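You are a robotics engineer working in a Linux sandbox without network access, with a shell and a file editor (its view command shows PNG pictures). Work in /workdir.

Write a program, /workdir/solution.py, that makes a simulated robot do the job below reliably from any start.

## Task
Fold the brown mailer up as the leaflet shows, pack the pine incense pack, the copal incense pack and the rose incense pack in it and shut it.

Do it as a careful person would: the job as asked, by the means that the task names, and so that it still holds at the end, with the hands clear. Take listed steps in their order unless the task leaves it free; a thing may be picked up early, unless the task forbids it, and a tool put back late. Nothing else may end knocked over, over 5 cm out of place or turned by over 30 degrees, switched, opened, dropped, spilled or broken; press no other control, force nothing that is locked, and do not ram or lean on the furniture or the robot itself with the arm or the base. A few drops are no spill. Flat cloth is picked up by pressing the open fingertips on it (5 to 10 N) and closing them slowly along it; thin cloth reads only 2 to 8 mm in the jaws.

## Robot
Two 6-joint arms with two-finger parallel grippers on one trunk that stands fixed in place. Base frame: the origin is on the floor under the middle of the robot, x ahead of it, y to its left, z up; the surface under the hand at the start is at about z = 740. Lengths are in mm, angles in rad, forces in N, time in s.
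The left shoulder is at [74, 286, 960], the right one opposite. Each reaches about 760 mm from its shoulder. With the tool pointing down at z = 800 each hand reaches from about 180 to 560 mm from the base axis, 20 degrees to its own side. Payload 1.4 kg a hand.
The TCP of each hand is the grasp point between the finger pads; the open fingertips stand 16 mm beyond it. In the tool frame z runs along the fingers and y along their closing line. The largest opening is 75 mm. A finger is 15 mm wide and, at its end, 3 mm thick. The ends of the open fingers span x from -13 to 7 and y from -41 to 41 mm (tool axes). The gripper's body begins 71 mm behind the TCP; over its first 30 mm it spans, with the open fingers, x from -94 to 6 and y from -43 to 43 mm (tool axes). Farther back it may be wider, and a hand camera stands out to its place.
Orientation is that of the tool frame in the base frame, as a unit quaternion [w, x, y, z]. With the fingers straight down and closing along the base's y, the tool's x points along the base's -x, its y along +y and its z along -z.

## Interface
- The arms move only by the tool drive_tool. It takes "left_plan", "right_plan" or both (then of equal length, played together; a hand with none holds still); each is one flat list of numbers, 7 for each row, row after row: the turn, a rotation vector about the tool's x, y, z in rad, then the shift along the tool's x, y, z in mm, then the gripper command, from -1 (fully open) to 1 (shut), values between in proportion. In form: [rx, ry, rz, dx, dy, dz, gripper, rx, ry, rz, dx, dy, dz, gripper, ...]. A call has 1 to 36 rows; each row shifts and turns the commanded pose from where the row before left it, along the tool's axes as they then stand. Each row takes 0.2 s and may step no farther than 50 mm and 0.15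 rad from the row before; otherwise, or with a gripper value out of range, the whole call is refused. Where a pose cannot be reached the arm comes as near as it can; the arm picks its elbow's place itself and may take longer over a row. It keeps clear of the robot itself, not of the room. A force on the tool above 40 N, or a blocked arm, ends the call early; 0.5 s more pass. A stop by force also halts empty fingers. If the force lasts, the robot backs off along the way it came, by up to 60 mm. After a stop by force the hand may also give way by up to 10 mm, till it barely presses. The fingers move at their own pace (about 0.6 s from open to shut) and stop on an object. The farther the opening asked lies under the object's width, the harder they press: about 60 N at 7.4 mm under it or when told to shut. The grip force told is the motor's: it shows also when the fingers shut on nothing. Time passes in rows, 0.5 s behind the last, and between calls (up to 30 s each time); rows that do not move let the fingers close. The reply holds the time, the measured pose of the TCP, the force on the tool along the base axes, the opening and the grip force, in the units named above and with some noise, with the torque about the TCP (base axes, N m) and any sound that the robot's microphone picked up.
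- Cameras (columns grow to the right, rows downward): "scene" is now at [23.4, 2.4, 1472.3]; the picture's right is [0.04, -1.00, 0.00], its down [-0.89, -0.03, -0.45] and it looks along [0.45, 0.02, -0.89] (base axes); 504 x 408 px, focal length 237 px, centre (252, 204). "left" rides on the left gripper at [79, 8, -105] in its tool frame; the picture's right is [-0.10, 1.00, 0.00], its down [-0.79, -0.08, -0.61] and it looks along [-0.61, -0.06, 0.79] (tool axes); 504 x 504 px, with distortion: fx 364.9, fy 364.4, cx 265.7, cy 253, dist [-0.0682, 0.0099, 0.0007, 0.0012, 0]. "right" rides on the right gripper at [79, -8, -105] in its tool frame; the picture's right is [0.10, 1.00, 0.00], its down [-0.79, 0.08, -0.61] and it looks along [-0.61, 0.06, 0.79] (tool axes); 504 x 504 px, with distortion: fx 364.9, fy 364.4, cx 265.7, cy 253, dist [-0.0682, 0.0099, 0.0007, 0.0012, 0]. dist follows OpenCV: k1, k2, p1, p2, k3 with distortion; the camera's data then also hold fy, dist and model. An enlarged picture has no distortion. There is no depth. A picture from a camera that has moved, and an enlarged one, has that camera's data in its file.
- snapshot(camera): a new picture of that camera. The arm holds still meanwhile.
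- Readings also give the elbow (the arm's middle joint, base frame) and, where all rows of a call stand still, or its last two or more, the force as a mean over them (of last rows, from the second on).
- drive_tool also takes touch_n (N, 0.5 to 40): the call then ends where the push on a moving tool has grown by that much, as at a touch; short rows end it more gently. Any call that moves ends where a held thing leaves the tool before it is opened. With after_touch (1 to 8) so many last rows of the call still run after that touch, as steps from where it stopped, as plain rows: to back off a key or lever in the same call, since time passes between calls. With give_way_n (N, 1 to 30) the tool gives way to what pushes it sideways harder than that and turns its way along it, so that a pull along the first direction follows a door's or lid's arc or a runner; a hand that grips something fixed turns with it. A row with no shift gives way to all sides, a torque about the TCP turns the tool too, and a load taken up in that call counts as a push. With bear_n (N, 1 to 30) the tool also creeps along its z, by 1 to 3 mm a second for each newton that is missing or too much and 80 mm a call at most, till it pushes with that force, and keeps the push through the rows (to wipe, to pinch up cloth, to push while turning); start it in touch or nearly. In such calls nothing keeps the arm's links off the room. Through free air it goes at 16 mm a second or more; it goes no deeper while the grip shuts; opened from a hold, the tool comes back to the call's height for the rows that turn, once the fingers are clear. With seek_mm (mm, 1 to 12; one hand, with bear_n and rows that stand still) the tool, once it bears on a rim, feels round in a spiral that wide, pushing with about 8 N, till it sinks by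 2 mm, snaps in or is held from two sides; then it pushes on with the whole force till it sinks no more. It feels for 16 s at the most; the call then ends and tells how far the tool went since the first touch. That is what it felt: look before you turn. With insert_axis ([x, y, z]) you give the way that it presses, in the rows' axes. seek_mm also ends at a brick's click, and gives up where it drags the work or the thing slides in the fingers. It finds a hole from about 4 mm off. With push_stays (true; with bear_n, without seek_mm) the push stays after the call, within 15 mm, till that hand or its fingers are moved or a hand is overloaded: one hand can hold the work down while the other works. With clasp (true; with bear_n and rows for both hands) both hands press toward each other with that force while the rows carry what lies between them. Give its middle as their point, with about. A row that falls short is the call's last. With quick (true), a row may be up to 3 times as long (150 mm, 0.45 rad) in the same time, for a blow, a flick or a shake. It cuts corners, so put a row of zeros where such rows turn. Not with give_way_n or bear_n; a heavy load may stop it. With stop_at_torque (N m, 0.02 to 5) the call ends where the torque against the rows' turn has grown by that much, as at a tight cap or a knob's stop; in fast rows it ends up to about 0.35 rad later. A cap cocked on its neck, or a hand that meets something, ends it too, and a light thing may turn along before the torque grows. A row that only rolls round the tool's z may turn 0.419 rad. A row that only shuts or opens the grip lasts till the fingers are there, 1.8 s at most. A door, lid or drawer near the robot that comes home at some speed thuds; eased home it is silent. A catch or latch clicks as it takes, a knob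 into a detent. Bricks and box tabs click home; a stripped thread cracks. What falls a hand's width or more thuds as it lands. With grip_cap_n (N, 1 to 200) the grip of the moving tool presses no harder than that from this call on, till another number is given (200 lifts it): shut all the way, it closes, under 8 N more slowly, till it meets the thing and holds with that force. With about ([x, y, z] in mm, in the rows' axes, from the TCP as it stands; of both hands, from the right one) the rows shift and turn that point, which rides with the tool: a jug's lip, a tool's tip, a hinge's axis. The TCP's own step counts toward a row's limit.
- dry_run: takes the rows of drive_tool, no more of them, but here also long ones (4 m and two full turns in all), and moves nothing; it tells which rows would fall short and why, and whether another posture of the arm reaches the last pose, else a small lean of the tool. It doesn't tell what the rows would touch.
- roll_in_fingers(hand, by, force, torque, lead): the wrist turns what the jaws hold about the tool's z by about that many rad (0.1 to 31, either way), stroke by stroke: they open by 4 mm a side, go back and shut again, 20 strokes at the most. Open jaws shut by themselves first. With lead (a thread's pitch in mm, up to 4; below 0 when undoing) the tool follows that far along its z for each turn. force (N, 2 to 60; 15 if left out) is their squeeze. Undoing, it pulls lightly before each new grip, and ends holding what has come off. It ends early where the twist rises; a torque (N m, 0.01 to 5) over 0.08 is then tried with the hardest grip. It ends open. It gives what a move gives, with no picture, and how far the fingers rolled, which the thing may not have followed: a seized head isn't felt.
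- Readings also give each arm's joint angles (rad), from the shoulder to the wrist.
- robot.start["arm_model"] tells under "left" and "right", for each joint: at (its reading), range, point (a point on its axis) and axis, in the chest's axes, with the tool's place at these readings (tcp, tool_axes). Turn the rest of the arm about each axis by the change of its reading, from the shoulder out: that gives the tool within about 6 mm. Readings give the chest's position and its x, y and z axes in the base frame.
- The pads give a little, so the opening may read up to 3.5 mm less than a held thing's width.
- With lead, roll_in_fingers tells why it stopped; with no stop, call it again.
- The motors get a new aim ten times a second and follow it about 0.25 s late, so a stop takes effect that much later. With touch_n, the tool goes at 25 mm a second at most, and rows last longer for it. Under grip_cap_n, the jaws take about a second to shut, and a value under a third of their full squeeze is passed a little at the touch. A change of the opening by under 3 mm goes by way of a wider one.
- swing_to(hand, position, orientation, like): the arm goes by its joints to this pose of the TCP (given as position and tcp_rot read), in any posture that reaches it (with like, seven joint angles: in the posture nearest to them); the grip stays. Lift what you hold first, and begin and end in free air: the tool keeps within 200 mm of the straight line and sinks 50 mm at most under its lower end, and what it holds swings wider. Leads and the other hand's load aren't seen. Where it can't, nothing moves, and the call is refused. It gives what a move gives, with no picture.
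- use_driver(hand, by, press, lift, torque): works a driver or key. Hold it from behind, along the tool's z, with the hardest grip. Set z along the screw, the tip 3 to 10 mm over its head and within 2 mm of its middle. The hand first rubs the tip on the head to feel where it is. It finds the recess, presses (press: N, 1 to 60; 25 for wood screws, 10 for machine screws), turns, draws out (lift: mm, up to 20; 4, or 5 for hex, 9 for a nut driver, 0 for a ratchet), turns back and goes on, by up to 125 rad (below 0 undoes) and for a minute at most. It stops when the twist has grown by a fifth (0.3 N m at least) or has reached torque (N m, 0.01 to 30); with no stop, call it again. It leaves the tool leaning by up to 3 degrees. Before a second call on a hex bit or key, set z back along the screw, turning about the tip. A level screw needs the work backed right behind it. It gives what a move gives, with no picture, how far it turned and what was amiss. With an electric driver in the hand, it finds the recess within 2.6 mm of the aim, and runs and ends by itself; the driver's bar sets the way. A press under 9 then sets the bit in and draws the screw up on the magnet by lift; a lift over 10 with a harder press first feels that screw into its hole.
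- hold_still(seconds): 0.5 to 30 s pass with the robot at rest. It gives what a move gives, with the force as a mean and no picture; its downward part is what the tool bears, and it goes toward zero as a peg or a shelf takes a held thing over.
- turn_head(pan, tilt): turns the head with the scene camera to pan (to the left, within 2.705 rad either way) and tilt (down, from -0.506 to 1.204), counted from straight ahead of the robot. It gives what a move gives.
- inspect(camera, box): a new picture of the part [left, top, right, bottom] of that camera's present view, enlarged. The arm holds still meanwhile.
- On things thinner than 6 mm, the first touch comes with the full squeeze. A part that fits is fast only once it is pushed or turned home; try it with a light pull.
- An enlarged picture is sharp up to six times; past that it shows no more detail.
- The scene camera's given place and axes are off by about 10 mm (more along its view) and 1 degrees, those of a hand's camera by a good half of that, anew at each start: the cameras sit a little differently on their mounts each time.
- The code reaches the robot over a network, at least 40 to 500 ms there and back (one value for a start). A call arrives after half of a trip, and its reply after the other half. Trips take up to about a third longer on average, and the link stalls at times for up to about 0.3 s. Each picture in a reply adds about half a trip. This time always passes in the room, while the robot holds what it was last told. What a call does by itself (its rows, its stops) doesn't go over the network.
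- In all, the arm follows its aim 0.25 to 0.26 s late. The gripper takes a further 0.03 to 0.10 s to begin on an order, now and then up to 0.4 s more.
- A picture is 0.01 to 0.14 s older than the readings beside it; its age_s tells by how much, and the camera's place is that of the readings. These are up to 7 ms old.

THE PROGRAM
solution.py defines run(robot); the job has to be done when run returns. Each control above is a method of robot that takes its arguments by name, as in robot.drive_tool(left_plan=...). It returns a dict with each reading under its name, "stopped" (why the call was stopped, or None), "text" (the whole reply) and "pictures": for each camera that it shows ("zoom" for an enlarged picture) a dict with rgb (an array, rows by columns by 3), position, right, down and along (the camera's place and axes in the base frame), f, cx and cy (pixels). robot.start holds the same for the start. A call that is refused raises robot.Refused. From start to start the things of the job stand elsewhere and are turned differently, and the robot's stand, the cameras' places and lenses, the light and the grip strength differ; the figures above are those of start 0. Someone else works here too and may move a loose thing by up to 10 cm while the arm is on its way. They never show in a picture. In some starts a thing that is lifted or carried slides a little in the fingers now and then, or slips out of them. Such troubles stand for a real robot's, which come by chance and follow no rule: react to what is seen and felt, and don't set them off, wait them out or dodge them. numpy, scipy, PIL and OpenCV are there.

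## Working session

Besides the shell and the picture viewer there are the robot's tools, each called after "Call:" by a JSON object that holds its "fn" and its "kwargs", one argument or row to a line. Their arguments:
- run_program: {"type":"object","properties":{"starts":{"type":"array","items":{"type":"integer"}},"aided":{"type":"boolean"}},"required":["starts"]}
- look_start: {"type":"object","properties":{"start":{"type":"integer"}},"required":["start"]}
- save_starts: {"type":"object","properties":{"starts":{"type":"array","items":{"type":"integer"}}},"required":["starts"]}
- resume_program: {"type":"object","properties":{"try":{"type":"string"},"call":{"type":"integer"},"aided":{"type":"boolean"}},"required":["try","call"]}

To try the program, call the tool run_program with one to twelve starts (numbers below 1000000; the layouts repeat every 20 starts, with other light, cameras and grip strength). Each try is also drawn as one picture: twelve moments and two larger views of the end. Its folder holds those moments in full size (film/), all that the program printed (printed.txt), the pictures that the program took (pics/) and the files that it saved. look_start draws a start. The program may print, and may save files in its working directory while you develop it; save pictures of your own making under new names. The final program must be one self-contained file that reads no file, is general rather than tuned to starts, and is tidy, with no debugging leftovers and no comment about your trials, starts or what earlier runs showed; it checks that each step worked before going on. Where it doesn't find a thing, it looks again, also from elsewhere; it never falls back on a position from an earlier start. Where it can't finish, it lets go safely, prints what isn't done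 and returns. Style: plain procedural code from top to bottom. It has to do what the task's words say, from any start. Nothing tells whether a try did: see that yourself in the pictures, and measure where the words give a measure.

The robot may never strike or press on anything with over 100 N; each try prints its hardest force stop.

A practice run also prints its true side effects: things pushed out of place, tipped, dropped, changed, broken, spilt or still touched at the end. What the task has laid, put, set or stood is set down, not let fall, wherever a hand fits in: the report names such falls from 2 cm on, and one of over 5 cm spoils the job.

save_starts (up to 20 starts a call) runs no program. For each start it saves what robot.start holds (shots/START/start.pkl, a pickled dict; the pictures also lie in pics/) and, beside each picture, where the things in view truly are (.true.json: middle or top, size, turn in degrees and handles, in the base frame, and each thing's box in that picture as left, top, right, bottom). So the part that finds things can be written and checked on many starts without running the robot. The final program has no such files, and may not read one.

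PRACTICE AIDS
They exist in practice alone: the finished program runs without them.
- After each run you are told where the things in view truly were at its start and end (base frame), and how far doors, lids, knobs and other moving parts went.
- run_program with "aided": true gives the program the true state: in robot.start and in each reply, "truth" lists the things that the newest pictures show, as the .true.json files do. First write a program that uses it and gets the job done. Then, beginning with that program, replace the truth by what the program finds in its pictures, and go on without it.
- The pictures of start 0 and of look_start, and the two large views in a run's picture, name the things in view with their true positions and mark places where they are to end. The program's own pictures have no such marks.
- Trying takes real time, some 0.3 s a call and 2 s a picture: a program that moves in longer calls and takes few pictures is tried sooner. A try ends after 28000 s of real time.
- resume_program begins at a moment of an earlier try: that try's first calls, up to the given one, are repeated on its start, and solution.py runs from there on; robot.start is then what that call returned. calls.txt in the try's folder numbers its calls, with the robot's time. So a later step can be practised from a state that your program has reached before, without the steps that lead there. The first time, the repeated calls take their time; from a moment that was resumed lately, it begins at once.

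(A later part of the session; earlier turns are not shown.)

```bash
cd /workdir && cat src/e_track.py src/f_fold.py
```

```text
# ---------------------------------------------------------------- following the mailer as it is folded

def rim_points(step=6.0):
    """For each panel, flat points along its outline (which runs clockwise) and their outward directions."""
    rims = {}
    for name, (_, _, _, outline) in PANELS.items():
        corners, points, outward = np.array(outline, float), [], []
        for a, b in zip(corners, np.roll(corners, -1, 0)):
            length = np.linalg.norm(b - a)
            tx, ty = (b - a) / length
            for s in np.arange(4, length - 3.9, step):
                points.append((*(a + vec(tx, ty) * s), CARD / 2))
                outward.append((-ty, tx, 0))
        rims[name] = np.array(points), np.array(outward)
    return rims


RIMS = rim_points()


def shadow_of(view, box, folds):
    """The pixels that the mailer covers."""
    mask = np.zeros(view["light"].shape, np.uint8)
    for name, (R, t) in placings(folds).items():
        outline = np.array(PANELS[name][3])
        for z in (0, CARD):
            corners = project(view, in_room(box, np.c_[outline, np.full(len(outline), z)] @ R.T + t))
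            cv2.fillPoly(mask, [np.round(16 * corners).astype(np.int32)], 1, shift=4)
    return mask


def skyline_edges(view, box, folds, reach):
    """Where the mailer's outline meets the table in a picture: for each panel its flat points, their pixels and normals."""
    mask, kinds, edges = (shadow_of(view, box, folds) | view["hidden"]).astype(np.float32), card_map(view), {}
    steps = np.arange(-reach - 5, reach + 5.1, 0.5)
    for name, (R, t) in placings(folds).items():
        flat, outward = RIMS[name]

        def pixels(points):
            return project(view, in_room(box, points @ R.T + t))

        at = pixels(flat)
        along = unit(pixels(flat + np.cross((0, 0, 1), outward)) - at + 1e-9)
        across = pixels(flat + outward) - at
        across = unit(across - along * (across * along).sum(1, keepdims=True) + 1e-9)
        flat = flat + np.sign(((pixels(flat + (0, 0, 1)) - at) * across).sum(1))[:, None] * (0, 0, CARD / 2)
        at = pixels(flat)
        line = at[:, None] + across[:, None] * steps[None, :, None]
        red, kind = sample(view["red"], line), sample(kinds, line, 0)
        fits = np.where((kind[:, 3:-17] > 0.5) & (kind[:, 20:] < -0.5), np.nan_to_num(red[:, 8:-12] - red[:, 12:-8]), 0)
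        found = (fits.max(1) > 0.08) & (sum(sample(mask, at + k * across, 1) for k in (3, 6, 9)) < 0.3)
        edges[name] = flat[found], (at + across * steps[10:-10][fits.argmax(1), None])[found], across[found]
    return edges


def skyline_misses(view, box, folds, edges):
    return np.concatenate([edge_misses(view, box, (edges[name][0] @ R.T + t, *edges[name][1:]))
                           for name, (R, t) in placings(folds).items()])


def arms_in(rig, view):
    """The pixels that the arms and their plate cover."""
    plate = project(view, np.array([(x, y, 852) for x, y in ((172, -450), (172, 450), (40, 450), (40, -450))], float))
    mask = cv2.fillPoly(np.zeros(view["light"].shape, np.uint8), [plate.astype(np.int32)], 1)
    for hand in SIDE:
        tip, R = tip_pose(rig, hand)
        links = links_at(hand, joints_for(hand, tip - R @ TIP, R))
        joints = [t + L @ point for (L, t), point in zip(links, JOINT_POINT)][1:]
        parts = [(a, b, 52) for a, b in zip(joints, joints[1:] + [tip + R @ (-44, 0, -110)])]
        parts += [(tip + R @ (0, y, -8), tip + R @ (x, y, -90), 16) for x in (0, -40, -80) for y in np.linspace(-0.5, 0.5, 3) * rig["goal"][hand][2]]
        for a, b, radius in parts + [(tip + R @ (0, 0, -140), tip + R @ (85, 0, -129), 26)]:
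            for point in np.linspace(a, b, 9):
                size = radius * view["f"][0] / max((point - view["p"]) @ view["R"][:, 2], 100)
                cv2.circle(mask, tuple(int(x) for x in project(view, point)), int(size), 1, -1)
    return mask > 0


def card_or_not(view):
    """+1 where a pixel is card, -1 where it is surely something else, 0 where it is too dark to tell or hidden."""
    return np.where(card_map(view) > 0, 1, np.where(view["light"] > 4.2, -1, card_map(view))) * ~view["hidden"]


def search_mailer(view, box, folds):
    """Rough place of the partly folded mailer when it isn't where it was thought to be."""
    kinds, tries = cv2.resize(card_or_not(view).astype(np.float32), None, fx=0.25, fy=0.25, interpolation=cv2.INTER_AREA), []
    for spin in range(-48, 49, 6):
        shape = cv2.resize(shadow_of(view, box + (0, 0, spin), folds).astype(np.float32), kinds.shape[::-1], interpolation=cv2.INTER_AREA)
        _, best, _, corner = cv2.minMaxLoc(cv2.matchTemplate(np.pad(kinds, 32), shape, cv2.TM_CCORR))
        middle = project(view, in_room(box, (0, 0, 30))) + 4 * (np.array(corner) - 32)
        tries.append((best, (*on_plane(view, middle, TABLE + 30)[0, :2], box[2] + spin)))
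    return vec(*max(tries)[1])


def fit_mailer(view, box, folds, unsure):
    """The mailer's place and the folds that best explain a picture, and the share of their outline that isn't card."""
    kinds = card_or_not(view)
    hollow = project(view, in_room(box, [(u, v, z) for u in (-40, 44) for v in (-104, 104) for z in (0, 56)]))
    hollow = cv2.fillConvexPoly(np.zeros(kinds.shape, np.uint8), cv2.convexHull(hollow.astype(np.int32)), 1) > 0
    kinds[hollow & (view["red"] > -0.29)] = 1
    names = list(unsure) + [name for name in folds if name not in unsure and name != "floor"]
    start = np.r_[box, [folds[name] for name in names]]
    spread = np.r_[100, 100, 100, [15] * len(unsure), [2] * (len(names) - len(unsure))]

    def state(x):
        return x[:3], dict(folds, **dict(zip(names, x[3:])))

    def overlap(x):
        return kinds[shadow_of(view, *state(x)) > 0].sum() - 1.5 * abs(x - start).sum() - 3 * (((x - start) / spread) ** 2).sum()

    def search(x, order):
        for scale in (1, 0.5, 0.25):
            for k in order:
                tries = np.arange(-3, 4) * (8, 8, 3)[k] if k < 3 else np.arange(-3, 4) * 12 if scale < 1 else np.r_[0, np.arange(-6, 115, 12) - x[k]]
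                x = max((x + np.eye(len(x))[k] * scale * move for move in tries), key=overlap)
        return x

    def refine(x):
        for reach in (16, 8, 3):
            edges, before = skyline_edges(view, *state(x), reach), np.where(spread > 2, x, start)
            x = least_squares(lambda x: np.r_[skyline_misses(view, *state(x[1:]), edges) + x[0], (x[1:] - before) / spread, 3 * x[0]],
                              np.r_[0, x], loss="soft_l1", f_scale=reach / 6, max_nfev=6).x[1:]
        return x

    hinges = list(range(3, 3 + len(unsure)))
    x = max(refine(search(start, hinges)), refine(search(start, [0, 1, 2] + hinges)), key=overlap)
    x = max(x, refine(search(x, hinges + [0, 1, 2])), key=overlap)
    inside = cv2.erode(shadow_of(view, *state(x)), np.ones((5, 5), np.uint8)) > 0
    return *state(x), (kinds[inside] < 0).mean()


def locate(rig, *unsure):
    """Measure the place of the partly folded mailer anew, and the folds named."""
    for half_width in (310, 420):
        view = look_down(rig, in_room(rig["box"], (30, 0, 40)), half_width)
        view["hidden"] = arms_in(rig, view)
        start = rig["box"] if half_width == 310 else search_mailer(view, rig["box"], rig["folds"])
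        box, folds, missed = fit_mailer(view, start, rig["folds"], unsure)
        DEBUG("   locate", box - rig["box"], {name: round(folds[name]) for name in (*unsure, "back", "lid")}, "missed %.3f" % missed); KEEP(rig, view, unsure)
        if missed < 0.025:
            break
    if missed > 0.045:
        raise Failed("the mailer isn't seen in the shape that it should have")
    rig["box"] = box
    rig["folds"].update({name: folds[name] for name in (*unsure, "back", "lid")})


# ---------------------------------------------------------------- folding: shared means
# Places and directions are written for the left side and mirrored for the right.

CREASE_STIFFNESS = 0.064
PINCH_PRESS = 24.0
HOLD_PRESS = 24.0
ASLANT = 329.0, 49.0
STRAIGHT = 376.0
TURNED = vec(385, 5, 110)
PACKING = vec(384, 0, -4)


def mirrored(side, point):
    return vec(*point) * (1, SIDE[side], 1)


def mirrored_axes(side, R):
    return frame(mirrored(side, R[:, 2]), mirrored(side, R[:, 0]))


def leaning(side, lean, towards, camera):
    """Tool axes of a hand that leans from upright towards a compass direction (0: the lid, 90: its own side),
    with the camera towards another."""
    return frame(-mirrored(side, (sin(lean) * cos(towards), sin(lean) * sin(towards), cos(lean))),
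                 mirrored(side, (cos(camera), sin(camera), 0)))


def box_goal(rig, tip, R, gap=0.0, force=NO_FORCE):
    spin = rz(rig["box"][2])
    return in_room(rig["box"], tip), spin @ R, gap, spin @ force


def tip_in_box(rig, hand):
    return in_box(rig["box"], tip_pose(rig, hand)[0])


def set_after(angle):
    """The angle to which a crease springs back from a fold."""
    return float(np.clip(min(0.66 * angle - 12, 0.5 * angle - 2), 0, 71))


def crease_moment(name, rest, angle):
    """What it takes (N mm) to hold a crease that rests at one angle at another."""
    _, crease, outward, outline = PANELS[name]
    ends = [p @ vec(outward[1], outward[0]) for p in np.array(outline) if abs((p - crease) @ outward) < 0.1]
    return CREASE_STIFFNESS * np.ptp(ends) * max(angle - max(rest, set_after(angle)), 0)


def above(goal, height):
    """The same pose without force, drawn back along the fingers until it is this high over the table."""
    tip, R, gap, _ = goal
    return tip - R[:, 2] * (TABLE + height - tip[2]) / -R[2, 2], R, gap, NO_FORCE


def lifted(goal, height):
    return vec(*goal[0][:2], TABLE + height), goal[1], goal[2], NO_FORCE


def behind_lid(rig, hand):
    """While the blank lies aslant, its raised lid stands between the left hand's side and the floor."""
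    return hand == "left" and 20 < rig["box"][2] < 80 and rig["folds"]["back"] > 25


def hold_down(rig, hand, point, R, press=HOLD_PRESS, hover=14, level=CARD):
    """Pin the mailer to the table with shut fingertips."""
    goal = box_goal(rig, (*point, level + 3), R)
    travel(rig, **{hand: lifted(goal, 190 if behind_lid(rig, hand) else min(110, rig["goal"][hand][0][2] - TABLE))})
    drive(rig, **{hand: [lifted(goal, level - CARD + hover)]})
    settle(rig, hand)
    rig["hold"] = hand, goal, press
    drive(rig, 70, **{hand: [goal, holding(rig, NO_FORCE)]})


def holding(rig, push):
    """The holding hand's goal while the other hand pushes the mailer with this force."""
    _, (tip, R, gap, _), press = rig["hold"]
    return tip, R, gap, vec(-0.7 * push[0], -0.7 * push[1], -press)


def drive_held(rig, speed, hand, path, **options):
    return drive(rig, speed, **options, **{hand: path, rig["hold"][0]: [holding(rig, goal[3]) for goal in path]})


def let_go(rig, height=110, gap=0.0):
    hand, goal, _ = rig.pop("hold")
    free = goal[0], goal[1], gap, NO_FORCE
    drive(rig, 150, **{hand: [goal, free, moved(rig, hand, free, (0, 0, 14)), lifted(free, 190 if behind_lid(rig, hand) else height)]})


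def stand_aside(rig, *hands):
    """The hands go out of the head camera's way, turning only once they are past the lid."""
    near = {hand: 170 - SIDE[hand] * in_box(rig["box"], rig["goal"][hand][0])[1] for hand in hands or SIDE}
    if max(near.values()) > 40 and rig["folds"]["back"] > 70 and abs(rig["box"][2]) < 30:
        drive(rig, 220, **{hand: [moved(rig, hand, rig["goal"][hand], (0, max(way, 0), 0))] for hand, way in near.items()})
    travel(rig, **{hand: (vec(330, rig["box"][1] / 2 + 340 * SIDE[hand], 900 + 40 * behind_lid(rig, hand)), rx(-20 * SIDE[hand]) @ DOWN, rig["goal"][hand][2], NO_FORCE)
                   for hand in near})


def slide(rig, target):
    """Two fingertips on the table, set in notches of the blank's outline, take it along to a place (x, y, turn).

    The hands lean away from their shoulders as far as they reach, because then the tips neither dig in nor jump."""
    start = rig["box"]
    forwards = in_box(start, in_room(target, (0, -158, 0)))[0] > 0
    notches = {"left": vec(123, 134, 0), "right": vec(-55 if forwards else 55, -162, 0)}
    if in_room(start, notches["right"])[0] < 215:
        notches["right"], target = vec(123, -134, 0), (start + target) / 2

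    def place(share):
        return start + (target - start) * (share ** (1.5 if target[0] > start[0] else 0.7), share, share)

    def tip_goal(hand, tilt, share, height=0, press=0, pull=0):
        tip = in_room(place(share), notches[hand] + (0, 0, height))
        ahead = in_room(place(share), notches[hand]) - in_room(place(max(share - 0.1, 0)), notches[hand])
        R = turn(np.cross((0, 0, 1), tip - shoulder(hand)), tilt) @ rz(place(share)[2] / 2) @ leaning(hand, 9, 90, 90)
        return tip, R, 0.0, pull * ahead / max(np.linalg.norm(ahead), 0.7) - (0, 0, press)

    tilts = {hand: [next((tilt for tilt in range(24, -40, -3) if reachable(hand, tip_goal(hand, tilt, share), 0.28)), 24)
                    for share in (0, 0.5, 1)] for hand in SIDE}

    def both(*stages):
        return {hand: [tip_goal(hand, np.interp(stage[0], (0, 0.5, 1), tilt), *stage) for stage in stages] for hand, tilt in tilts.items()}

    travel(rig, **{hand: path[0] for hand, path in both((0, 80)).items()})
    drive(rig, 160, **both((0, 12)))
    settle(rig, *SIDE)
    drive(rig, 24, **both((0, 0, 2.5)))
    DEBUG("   table", [tip_in_box(rig, hand) for hand in SIDE], notches["right"])
    drive(rig, 60, **both(*[(share, 0, 2.8, 2.4) for share in np.linspace(0.05, 1, 8)]))
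    for _ in range(3):
        lags = {hand: (rig["goal"][hand][0] - tip_pose(rig, hand)[0]) * (1, 1, 0) for hand in SIDE}
        DEBUG("   slide", start, target, tilts, [tip_pose(rig, hand)[0] - rig["goal"][hand][0] for hand in SIDE], live(rig))
        if max(np.linalg.norm(lag) for lag in lags.values()) < 6:
            break
        drive(rig, 60, **{hand: [(*rig["goal"][hand][:3], rig["goal"][hand][3] + np.clip(0.11 * lag, -2, 2))] for hand, lag in lags.items()})
    rig["box"] = np.array(target, float)
    stood = {hand: (*tip_pose(rig, hand), 0.0, NO_FORCE) for hand in SIDE}
    drive(rig, 110, **{hand: [goal, moved(rig, hand, goal, (0, 6, 12)), moved(rig, hand, goal, (0, 14, 80))] for hand, goal in stood.items()})


def pinch_up(rig, side, name, edge, outward, camera, lean, roll, squeeze):
    """Raise a flat flap: one fingertip pins its crease, the other pinches its edge, and the hand rolls; tells if the pinch held."""
    out, span, wide = vec(*outward, 0), 69.0, 75.0
    upright = frame(-vec(*vec(*camera) * sin(lean), cos(lean)), (*camera, 0))

    def rolled(angle, gap, press, rise=0, inwards=0):
        spin = turn(np.cross(out, (0, 0, 1)), angle)
        inner = vec(*edge, CARD + rise) - out * (span + 2.5 if angle < 0 else span - 1)
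        return box_goal(rig, mirrored(side, inner + spin @ out * (gap or span - 3) / 2),
                        mirrored_axes(side, spin @ upright), gap, mirrored(side, -inwards * out - (0, 0, press)))
< truncated lines 299-300 >
... rolled(-2.5, wide, 0)
    travel(rig, **{side: above(over, 60)})
    drive(rig, **{side: [above(over, 9)]})
    settle(rig, side)
    away = rz(rig["box"][2]) @ mirrored(side, out)
    for retry in range(4):
        drive(rig, 70, **{side: [over, above(over, 9)] * (retry > 0) + [over, rolled(-2.5, wide, PINCH_PRESS)]})
        miss = (tip_pose(rig, side)[0] - over[0]) @ away
        DEBUG("   landed %.1f" % miss)
        if -2 < miss < 4.5:
            break
        rig["trim"][side] = rig["trim"][side] - 0.8 * (miss - 1) * away
    drive(rig, 70, **{side: [rolled(-2.5, wide, PINCH_PRESS, 0, 4)]})
    angles = np.linspace(4, roll, 7)
    grip(rig, side, 0.0, squeeze)
    for part in (angles[:3], angles[3:], ()):
        DEBUG("   pinch gap", rig["read"][side + "_opening"], live(rig))
        if rig["read"][side + "_opening"] < span - 10:
            drive(rig, 140, cap=200, **{side: [above(rig["goal"][side], 10), above(over, 100)]})
            return False
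        if len(part):
            drive(rig, 55, **{side: [rolled(a, 0.0, PINCH_PRESS - 3) for a in part]})
    rest = rig["folds"][name] = set_after(roll)
    drive(rig, 140, **{side: [rolled((roll + rest) / 2, 0.0, PINCH_PRESS), rolled(rest, 0.0, 10)]})
    grip(rig, side, wide)
    last = rolled(rest, wide, 0, 2)
    drive(rig, 140, cap=200, **{side: [last, above(last, 100)]})
    return True


def push_goal(rig, folds, name, spot, R, moment, lever, riding=(0, 0), clear=0.0):
    """Where shut fingertips push a panel at a flat spot, and with what force.

    While the panel lies flatter than riding[1] degrees its edge, at spot, rides on the fingers riding[0] behind their tips."""
    outward, normal = panel_directions(folds, name)
    back, face = panel_directions(dict(folds, **{name: max(folds[name], riding[1])}), name)
    stand_off = CARD / 2 + clear + 6.3 * abs(face @ R[:, 0]) + 2.7 * abs(face @ R[:, 1])
    tip = on_panel(folds, name, (*spot, CARD / 2)) - riding[0] * back - stand_off * face
    return box_goal(rig, tip, R, 0.0, 0.7 * moment / lever * normal)


def push_fold(rig, hand, name, goal_at, target, corrections=3):
    """Push a panel round to the target angle and ease it back; goal_at gives the hand's goal for an angle and a moment."""
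    rest = rig["folds"][name]
    path = [goal_at(a, crease_moment(name, rest, a)) for a in np.linspace(rest, target, int((target - rest) / 12) + 2)]
    drive_held(rig, 90, hand, path)
    goal, normal = path[-1], unit(path[-1][0] - goal_at(target - 2, crease_moment(name, rest, target))[0])
    for _ in range(corrections):
        short = (goal[0] - tip_pose(rig, hand)[0]) @ normal
        DEBUG("   push", name, "short %.1f" % short, "miss", in_box(rig["box"], goal[0]) - tip_in_box(rig, hand), rig["read"][hand + "_force"], goal[3])
        if short < 3:
            break
        goal = (*goal[:3], goal[3] + normal * min(0.3 * short, 3))
        drive_held(rig, 90, hand, [goal])
    PEEK(rig, hand)
    rest = max(rest, set_after(target))
    angles = np.linspace(target, rest - 7, int((target - rest) / 15) + 2)[1:]
    drive_held(rig, 160, hand, [goal_at(a, 0.6 * crease_moment(name, rest, a)) for a in angles])
    rig["folds"][name] = rest


def moved(rig, side, goal, step):
    """A goal without force, shifted by a step in the mailer's axes."""
    return goal[0] + rz(rig["box"][2]) @ mirrored(side, step), goal[1], goal[2], NO_FORCE


# ---------------------------------------------------------------- folding the tray

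def lift_strip(rig, side):
    return pinch_up(rig, side, side + " inner", (-26, 260), (0, 1), (-1, 0), 14, 48, 10)


def lift_front(rig):
    hand = "left" if rig["box"][1] > -12 else "right"
    return pinch_up(rig, hand, "front", (-118.5, -60 * SIDE[hand]), (-1, 0), (0, 1), 12, 40, 14)


def lid_corner_goal(rig, side, angle, moment):
    """Shut fingertips under the lid as it carries the back wall along: at its far corner, where there is most room,
    then nearer to the wall, so that the lid itself bends less."""
    u, v = np.interp(angle, (50, 92), (211, 145)), np.interp(angle, (30, 85), (84, -50))
    folds = dict(rig["folds"], back=angle, lid=moment * (u - 118.7) / (u - 47.5) / 18)
    return push_goal(rig, folds, "lid", (u, v * SIDE[side]), leaning(side, np.interp(angle, (6, 28), (58, 75)), 50, 130),
                     moment, u - 50, clear=np.interp(angle, (25, 80), (7, 2)))


def reach_under_lid(rig, side, angle):
    start = lid_corner_goal(rig, side, angle, 0)
    outside = moved(rig, side, start, (30, 42, 4))
    travel(rig, **{side: lifted(outside, max(110, outside[0][2] - TABLE))})
    drive(rig, 160, **{side: [moved(rig, side, outside, (0, 0, 10))]})
    settle(rig, side)
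    drive(rig, 80, **{side: [outside, start]})


def push_lid_up(rig, side, target):
    for _ in range(2):
        push_fold(rig, side, "back", lambda angle, moment: lid_corner_goal(rig, side, angle, moment), target, 0)
    drive(rig, 200, **{side: [moved(rig, side, rig["goal"][side], (40, 75, 0))]})


def lift_back(rig):
    """Pressing the raised front wall flat tips the blank, so that the other hand gets under the lid and pushes it up."""
    angle = max(rig["folds"]["back"], 7.0)
    if angle < 12:
        hold_down(rig, "right", (-90, -30), leaning("right", 24, 110, 120), 8, 28)
        reach_under_lid(rig, "left", angle); PEEK(rig, 0)
        let_go(rig, 40)
    hold_down(rig, "right", (-9, -88), leaning("right", 43, 140, 130), 19, 24)
    if angle >= 12:
        reach_under_lid(rig, "left", angle)
    rig["folds"]["back"] = angle
    push_lid_up(rig, "left", 114)
    let_go(rig)


def push_front(rig, side, target):
    """One push on the front wall from outside, as deep under its edge as the fingers get."""
    depth = min(71 * sin(rig["folds"]["front"]) - 3, 26)

    def goal_at(angle, moment):
        return push_goal(rig, dict(rig["folds"], front=angle), "front", (-118.5, -74), ry(-13) @ rz(-90) @ DOWN, moment / 2,
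                         71 - depth * (angle > 64), (depth, 64))

    outside = moved(rig, side, goal_at(rig["folds"]["front"], 0), (-8 - 0.45 * depth, 0, 0))
    travel(rig, **{side: lifted(outside, 100)})
    drive(rig, 140, **{side: [moved(rig, side, outside, (0, 0, 14))]})
    settle(rig, side)
    drive(rig, 80, **{side: [outside]})
    push_fold(rig, side, "front", goal_at, target)
    outside = moved(rig, side, rig["goal"][side], (-10, 0, 0))
    drive(rig, 200, **{side: [outside, lifted(outside, 100)]})


def push_ear(rig, side, wall, target):
    """Turn an ear in, from under its edge."""
    name, end = "%s %s ear" % (side, wall), {"front": -1, "back": 1}[wall]
    R = leaning(side, 46, 109, 160) if wall == "back" else leaning(side, 38, 82, 186)

    def goal_at(angle, moment):
        return push_goal(rig, dict(rig["folds"], **{name: angle}), name, (end * 89, 153 * SIDE[side]), R, moment,
                         43 - 16 * (angle > 50), (16, 50))

    start = goal_at(rig["folds"][name], 0)
    outside = moved(rig, side, start, (0, 26, 0))
    travel(rig, **{side: lifted(outside, 110)})
    drive(rig, 160, **{side: [outside]})
    settle(rig, side)
    drive(rig, 90, **{side: [start]})
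    push_fold(rig, side, name, goal_at, target)
    outside = moved(rig, side, rig["goal"][side], (0, 22, 5))
    drive(rig, 200, **{side: [outside, above(outside, 110)]})


# The roll of a side wall: the folds of outer wall, top and inner wall; how far from its crease one fingertip touches
# the inner wall; the hand's lean and opening; the force that it exerts (inwards, upwards).
ROLL = np.array([
    (0, 0, 8, 51, 36, 0, 0, 0), (12, 4, 22, 48, 40, 0, 0.3, 0.6), (30, 8, 36, 48, 47, 20, 0.8, 0.7),
    (46, 9, 40, 52, 53, 75, 1.2, 0.3), (62, 10, 45, 55, 55, 75, 1.5, -0.5), (74, 14, 56, 56, 48, 75, 1.2, -1.5),
    (80, 20, 72, 56, 33, 68, 1.3, -2.8), (83, 26, 86, 55, 26, 59, 1.3, -3.2), (85, 32, 100, 53, 15, 46, 1, -3),
    (88, 42, 113, 50, 3, 28, 0, -1), (90, 70, 107, 48, 0, 12, 0, 0)])


def roll_goal(rig, side, outer, top, inner, reach, lean, gap, inwards, upwards):
    folds = dict(rig["folds"], **{side + " outer": outer, side + " top": top, side + " inner": inner})
    R = rx(-lean * SIDE[side]) @ DOWN
    touch = on_panel(folds, side + " inner", (-31, (191.1 + reach) * SIDE[side], -2.5 * (outer + top + inner < 140)))
    return box_goal(rig, touch + R[:, 1] * SIDE[side] * gap / 2, R, gap, mirrored(side, (0, -inwards, upwards))), folds


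def roll_side(rig, side):
    """Raise the outer wall and roll the inner one over the ears until its tab clicks into the floor."""
    path = [roll_goal(rig, side, *row)[0] for row in ROLL]
    outside = moved(rig, side, lifted(path[0], 7), (0, 28, 0))
    travel(rig, **{side: lifted(outside, 70)})
    drive(rig, 140, **{side: [lifted(outside, 14)]})
    settle(rig, side)
    drive(rig, 70, **{side: [outside, path[0]]})
    drive_held(rig, 70, side, path[1:])
    DEBUG("   roll miss", in_box(rig["box"], path[-1][0]) - tip_in_box(rig, side), live(rig))

    def seated(height, gap, press, tilt=14):
        return box_goal(rig, mirrored(side, (-32, 110, height)), ry(tilt) @ DOWN, gap, vec(0, 0, -press))

    clicks = rig["clicks"]
    drive_held(rig, 70, side, [seated(26, 8.8, 0), seated(7, 8.8, 10)])
    for press in (20, 26, 31):
        drive_held(rig, 60, side, [seated(7, 8.8, press)], pause=1)
        DEBUG("   press", press, tip_in_box(rig, side), rig["read"][side + "_force"], live(rig))
        if rig["clicks"] > clicks and press > 20:
            break
    rig["folds"].update({"%s %s" % (side, name): 90.0 for name in ("outer", "top", "inner", "front ear", "back ear")})
    drive_held(rig, 120, side, [seated(12, 8.8, 0), seated(16, 26, 0), seated(40, 26, 0, 0), seated(110, 26, 0, -10)])
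    return rig["clicks"] > clicks


def front_grip(rig, inner=-47.5, gap=0.0, force=NO_FORCE):
    """Upright jaws astride the front wall, the inner fingertip on the floor, the camera towards the wall's nearer end."""
    return box_goal(rig, (inner - gap / 2, rig["along"], CARD + 2), frame((0, 0, -1), (0, rig["along"], 0)), gap, vec(*force))


def keep_front(rig, hand):
    """The hand has the front wall in its jaws: it tells where the mailer is and holds it from now on."""
    drive(rig, 100, pause=1, **{hand: [front_grip(rig, force=(0, 0, -14))]})
    tip, R = tip_pose(rig, hand)
    spin = np.degrees(rotvec(R @ rig["goal"][hand][1].T)[2])
    rig["box"] = vec(*(tip + rz(spin) @ (in_room(rig["box"], (0, 0, 0)) - rig["goal"][hand][0]))[:2], rig["box"][2] + spin)
    DEBUG("   box", rig["box"], rig["read"][hand + "_opening"], live(rig))
    rig["hold"] = hand, front_grip(rig), 20


def square_front(rig):
    """Shut the right jaws on the leaning front wall, so that its ears snap under the side walls' tops."""
    rig["along"] = -20
    over = front_grip(rig, -36, 72.0)
    travel(rig, right=lifted(over, 100))
    settle(rig, "right")
    drive(rig, 110, right=[over, front_grip(rig, -36, 72.0, (0, 0, -8))])
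    drive(rig, 35, cap=200, right=[front_grip(rig, -42, 40.0, (-1, 0, -12)), front_grip(rig, -45, 22.0, (-2, 0, -18))])
    for twist, press in ((5, 25), (8, 29), (11, 32), (13, 32)):
        drive(rig, 45, pause=2, right=[front_grip(rig, force=(-twist, 0, -press))])
        tilt = np.degrees(np.arcsin((tip_pose(rig, "right")[1][:, 2] @ rz(rig["box"][2]))[0]))
        DEBUG("   square", twist, "tilt %.1f" % tilt, tip_in_box(rig, "right"), rig["read"]["right_opening"], live(rig))
        if tilt < 3 and 1 < rig["read"]["right_opening"] < 5:
            break
    else:
        raise Stopped("the front wall didn't snap upright")
    rig["folds"]["front"] = 90.0
    keep_front(rig, "right")


def prop_lid(rig):
    """Push the lid up as far as the back wall goes easily; its ears keep it there, and the tray no longer tips backwards."""
    rest = rig["folds"]["back"]
    reach_under_lid(rig, "left", rest - 5)
    drive_held(rig, 90, "left", [lid_corner_goal(rig, "left", angle, crease_moment("back", rest, angle)) for angle in np.linspace(rest, 78, 5)])
    PEEK(rig, 0)
    drive(rig, 200, left=[moved(rig, "left", rig["goal"]["left"], (45, 10, 0)), moved(rig, "left", rig["goal"]["left"], (90, 75, 0))])
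    PEEK(rig, 0)
    rig["folds"]["back"] = 72.0


def open_on_front(rig):
    return front_grip(rig, -33.5, min(28.0 + 90 * cos(rig["folds"]["front"]), 75.0))


def take_front(rig, hand, along=20):
    rig["along"] = along
    over = open_on_front(rig)
    travel(rig, **{hand: lifted(over, 100)})
    settle(rig, hand)
    drive(rig, 130, **{hand: [lifted(over, 12)]})
    drive(rig, 45, **{hand: [lifted(over, 5), lifted(front_grip(rig, -42, 10.0), 5)]})
    if not 1 < grip(rig, hand, 0.0) < 9:
        raise Stopped("the front wall isn't in the jaws")
    keep_front(rig, hand)


def leave_front(rig):
    """The outer finger gives way, so that the wall's spring doesn't shift the mailer."""
    hand, goal, _ = rig.pop("hold")
    over = open_on_front(rig)
    drive(rig, 80, pause=1, **{hand: [goal, lifted(front_grip(rig, -46, over[2]), 7)]})
    drive(rig, 130, **{hand: [lifted(over, 30), lifted(over, 110)]})


def carry(rig, *places):
    """Carry the mailer by its front wall through some places (x, y, turn)."""
    hand, places = rig["hold"][0], (rig["box"], *places)
    way = [lifted(front_grip(dict(rig, box=a + (b - a) * share)), CARD + 9) for a, b in zip(places, places[1:]) for share in np.linspace(0, 1, 7)]
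    drive(rig, 110, **{hand: way})
    settle(rig, hand)
    rig["box"] = np.array(places[-1], float)
    keep_front(rig, hand)


def over_lid(rig, u, gap):
    """The left hand above the upright lid of the mailer that is turned to the left."""
    return in_room(rig["box"], (u, 10, 252)), ry(-24) @ DOWN, gap, NO_FORCE


def square_back(rig):
    """With the lid to the left, push the back wall upright until its ears snap under the side walls' tops."""
    def pusher(u, force=0):
        return box_goal(rig, (u, -5, 63), leaning("left", 82, 0, 90), 0.0, vec(-force, 0, 0))

    start = 62 + 63 / np.tan(np.radians(rig["folds"]["back"] - 6))
    behind = max(start + 70, 80 + 228 * cos(rig["folds"]["back"] - 6))
    travel(rig, left=lifted(pusher(behind), 130))
    drive(rig, 160, left=[lifted(pusher(behind - 20), 70), pusher(start + 10)])
    settle(rig, "left")
    drive(rig, 70, left=[pusher(start), pusher(68, 4)], right=[front_grip(rig, force=(0, 0, -28))])
    for force in (13, 18, 22, 26, 30):
        drive(rig, 70, pause=1, left=[pusher(54, force)], right=[front_grip(rig, force=(0.2 * force, 0, -28))])
        width = (tip_in_box(rig, "left") - tip_in_box(rig, "right"))[0]
        DEBUG("   square", force, "width %.1f" % width, tip_in_box(rig, "left"), tip_in_box(rig, "right"), live(rig))
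        if width < 96:
            break
    rig["folds"]["back"] = 90.0 if width < 96 else 76.0
    drive(rig, 160, left=[pusher(56), pusher(90), lifted(pusher(130), 130)], right=[front_grip(rig, force=(0, 0, -14))])
```

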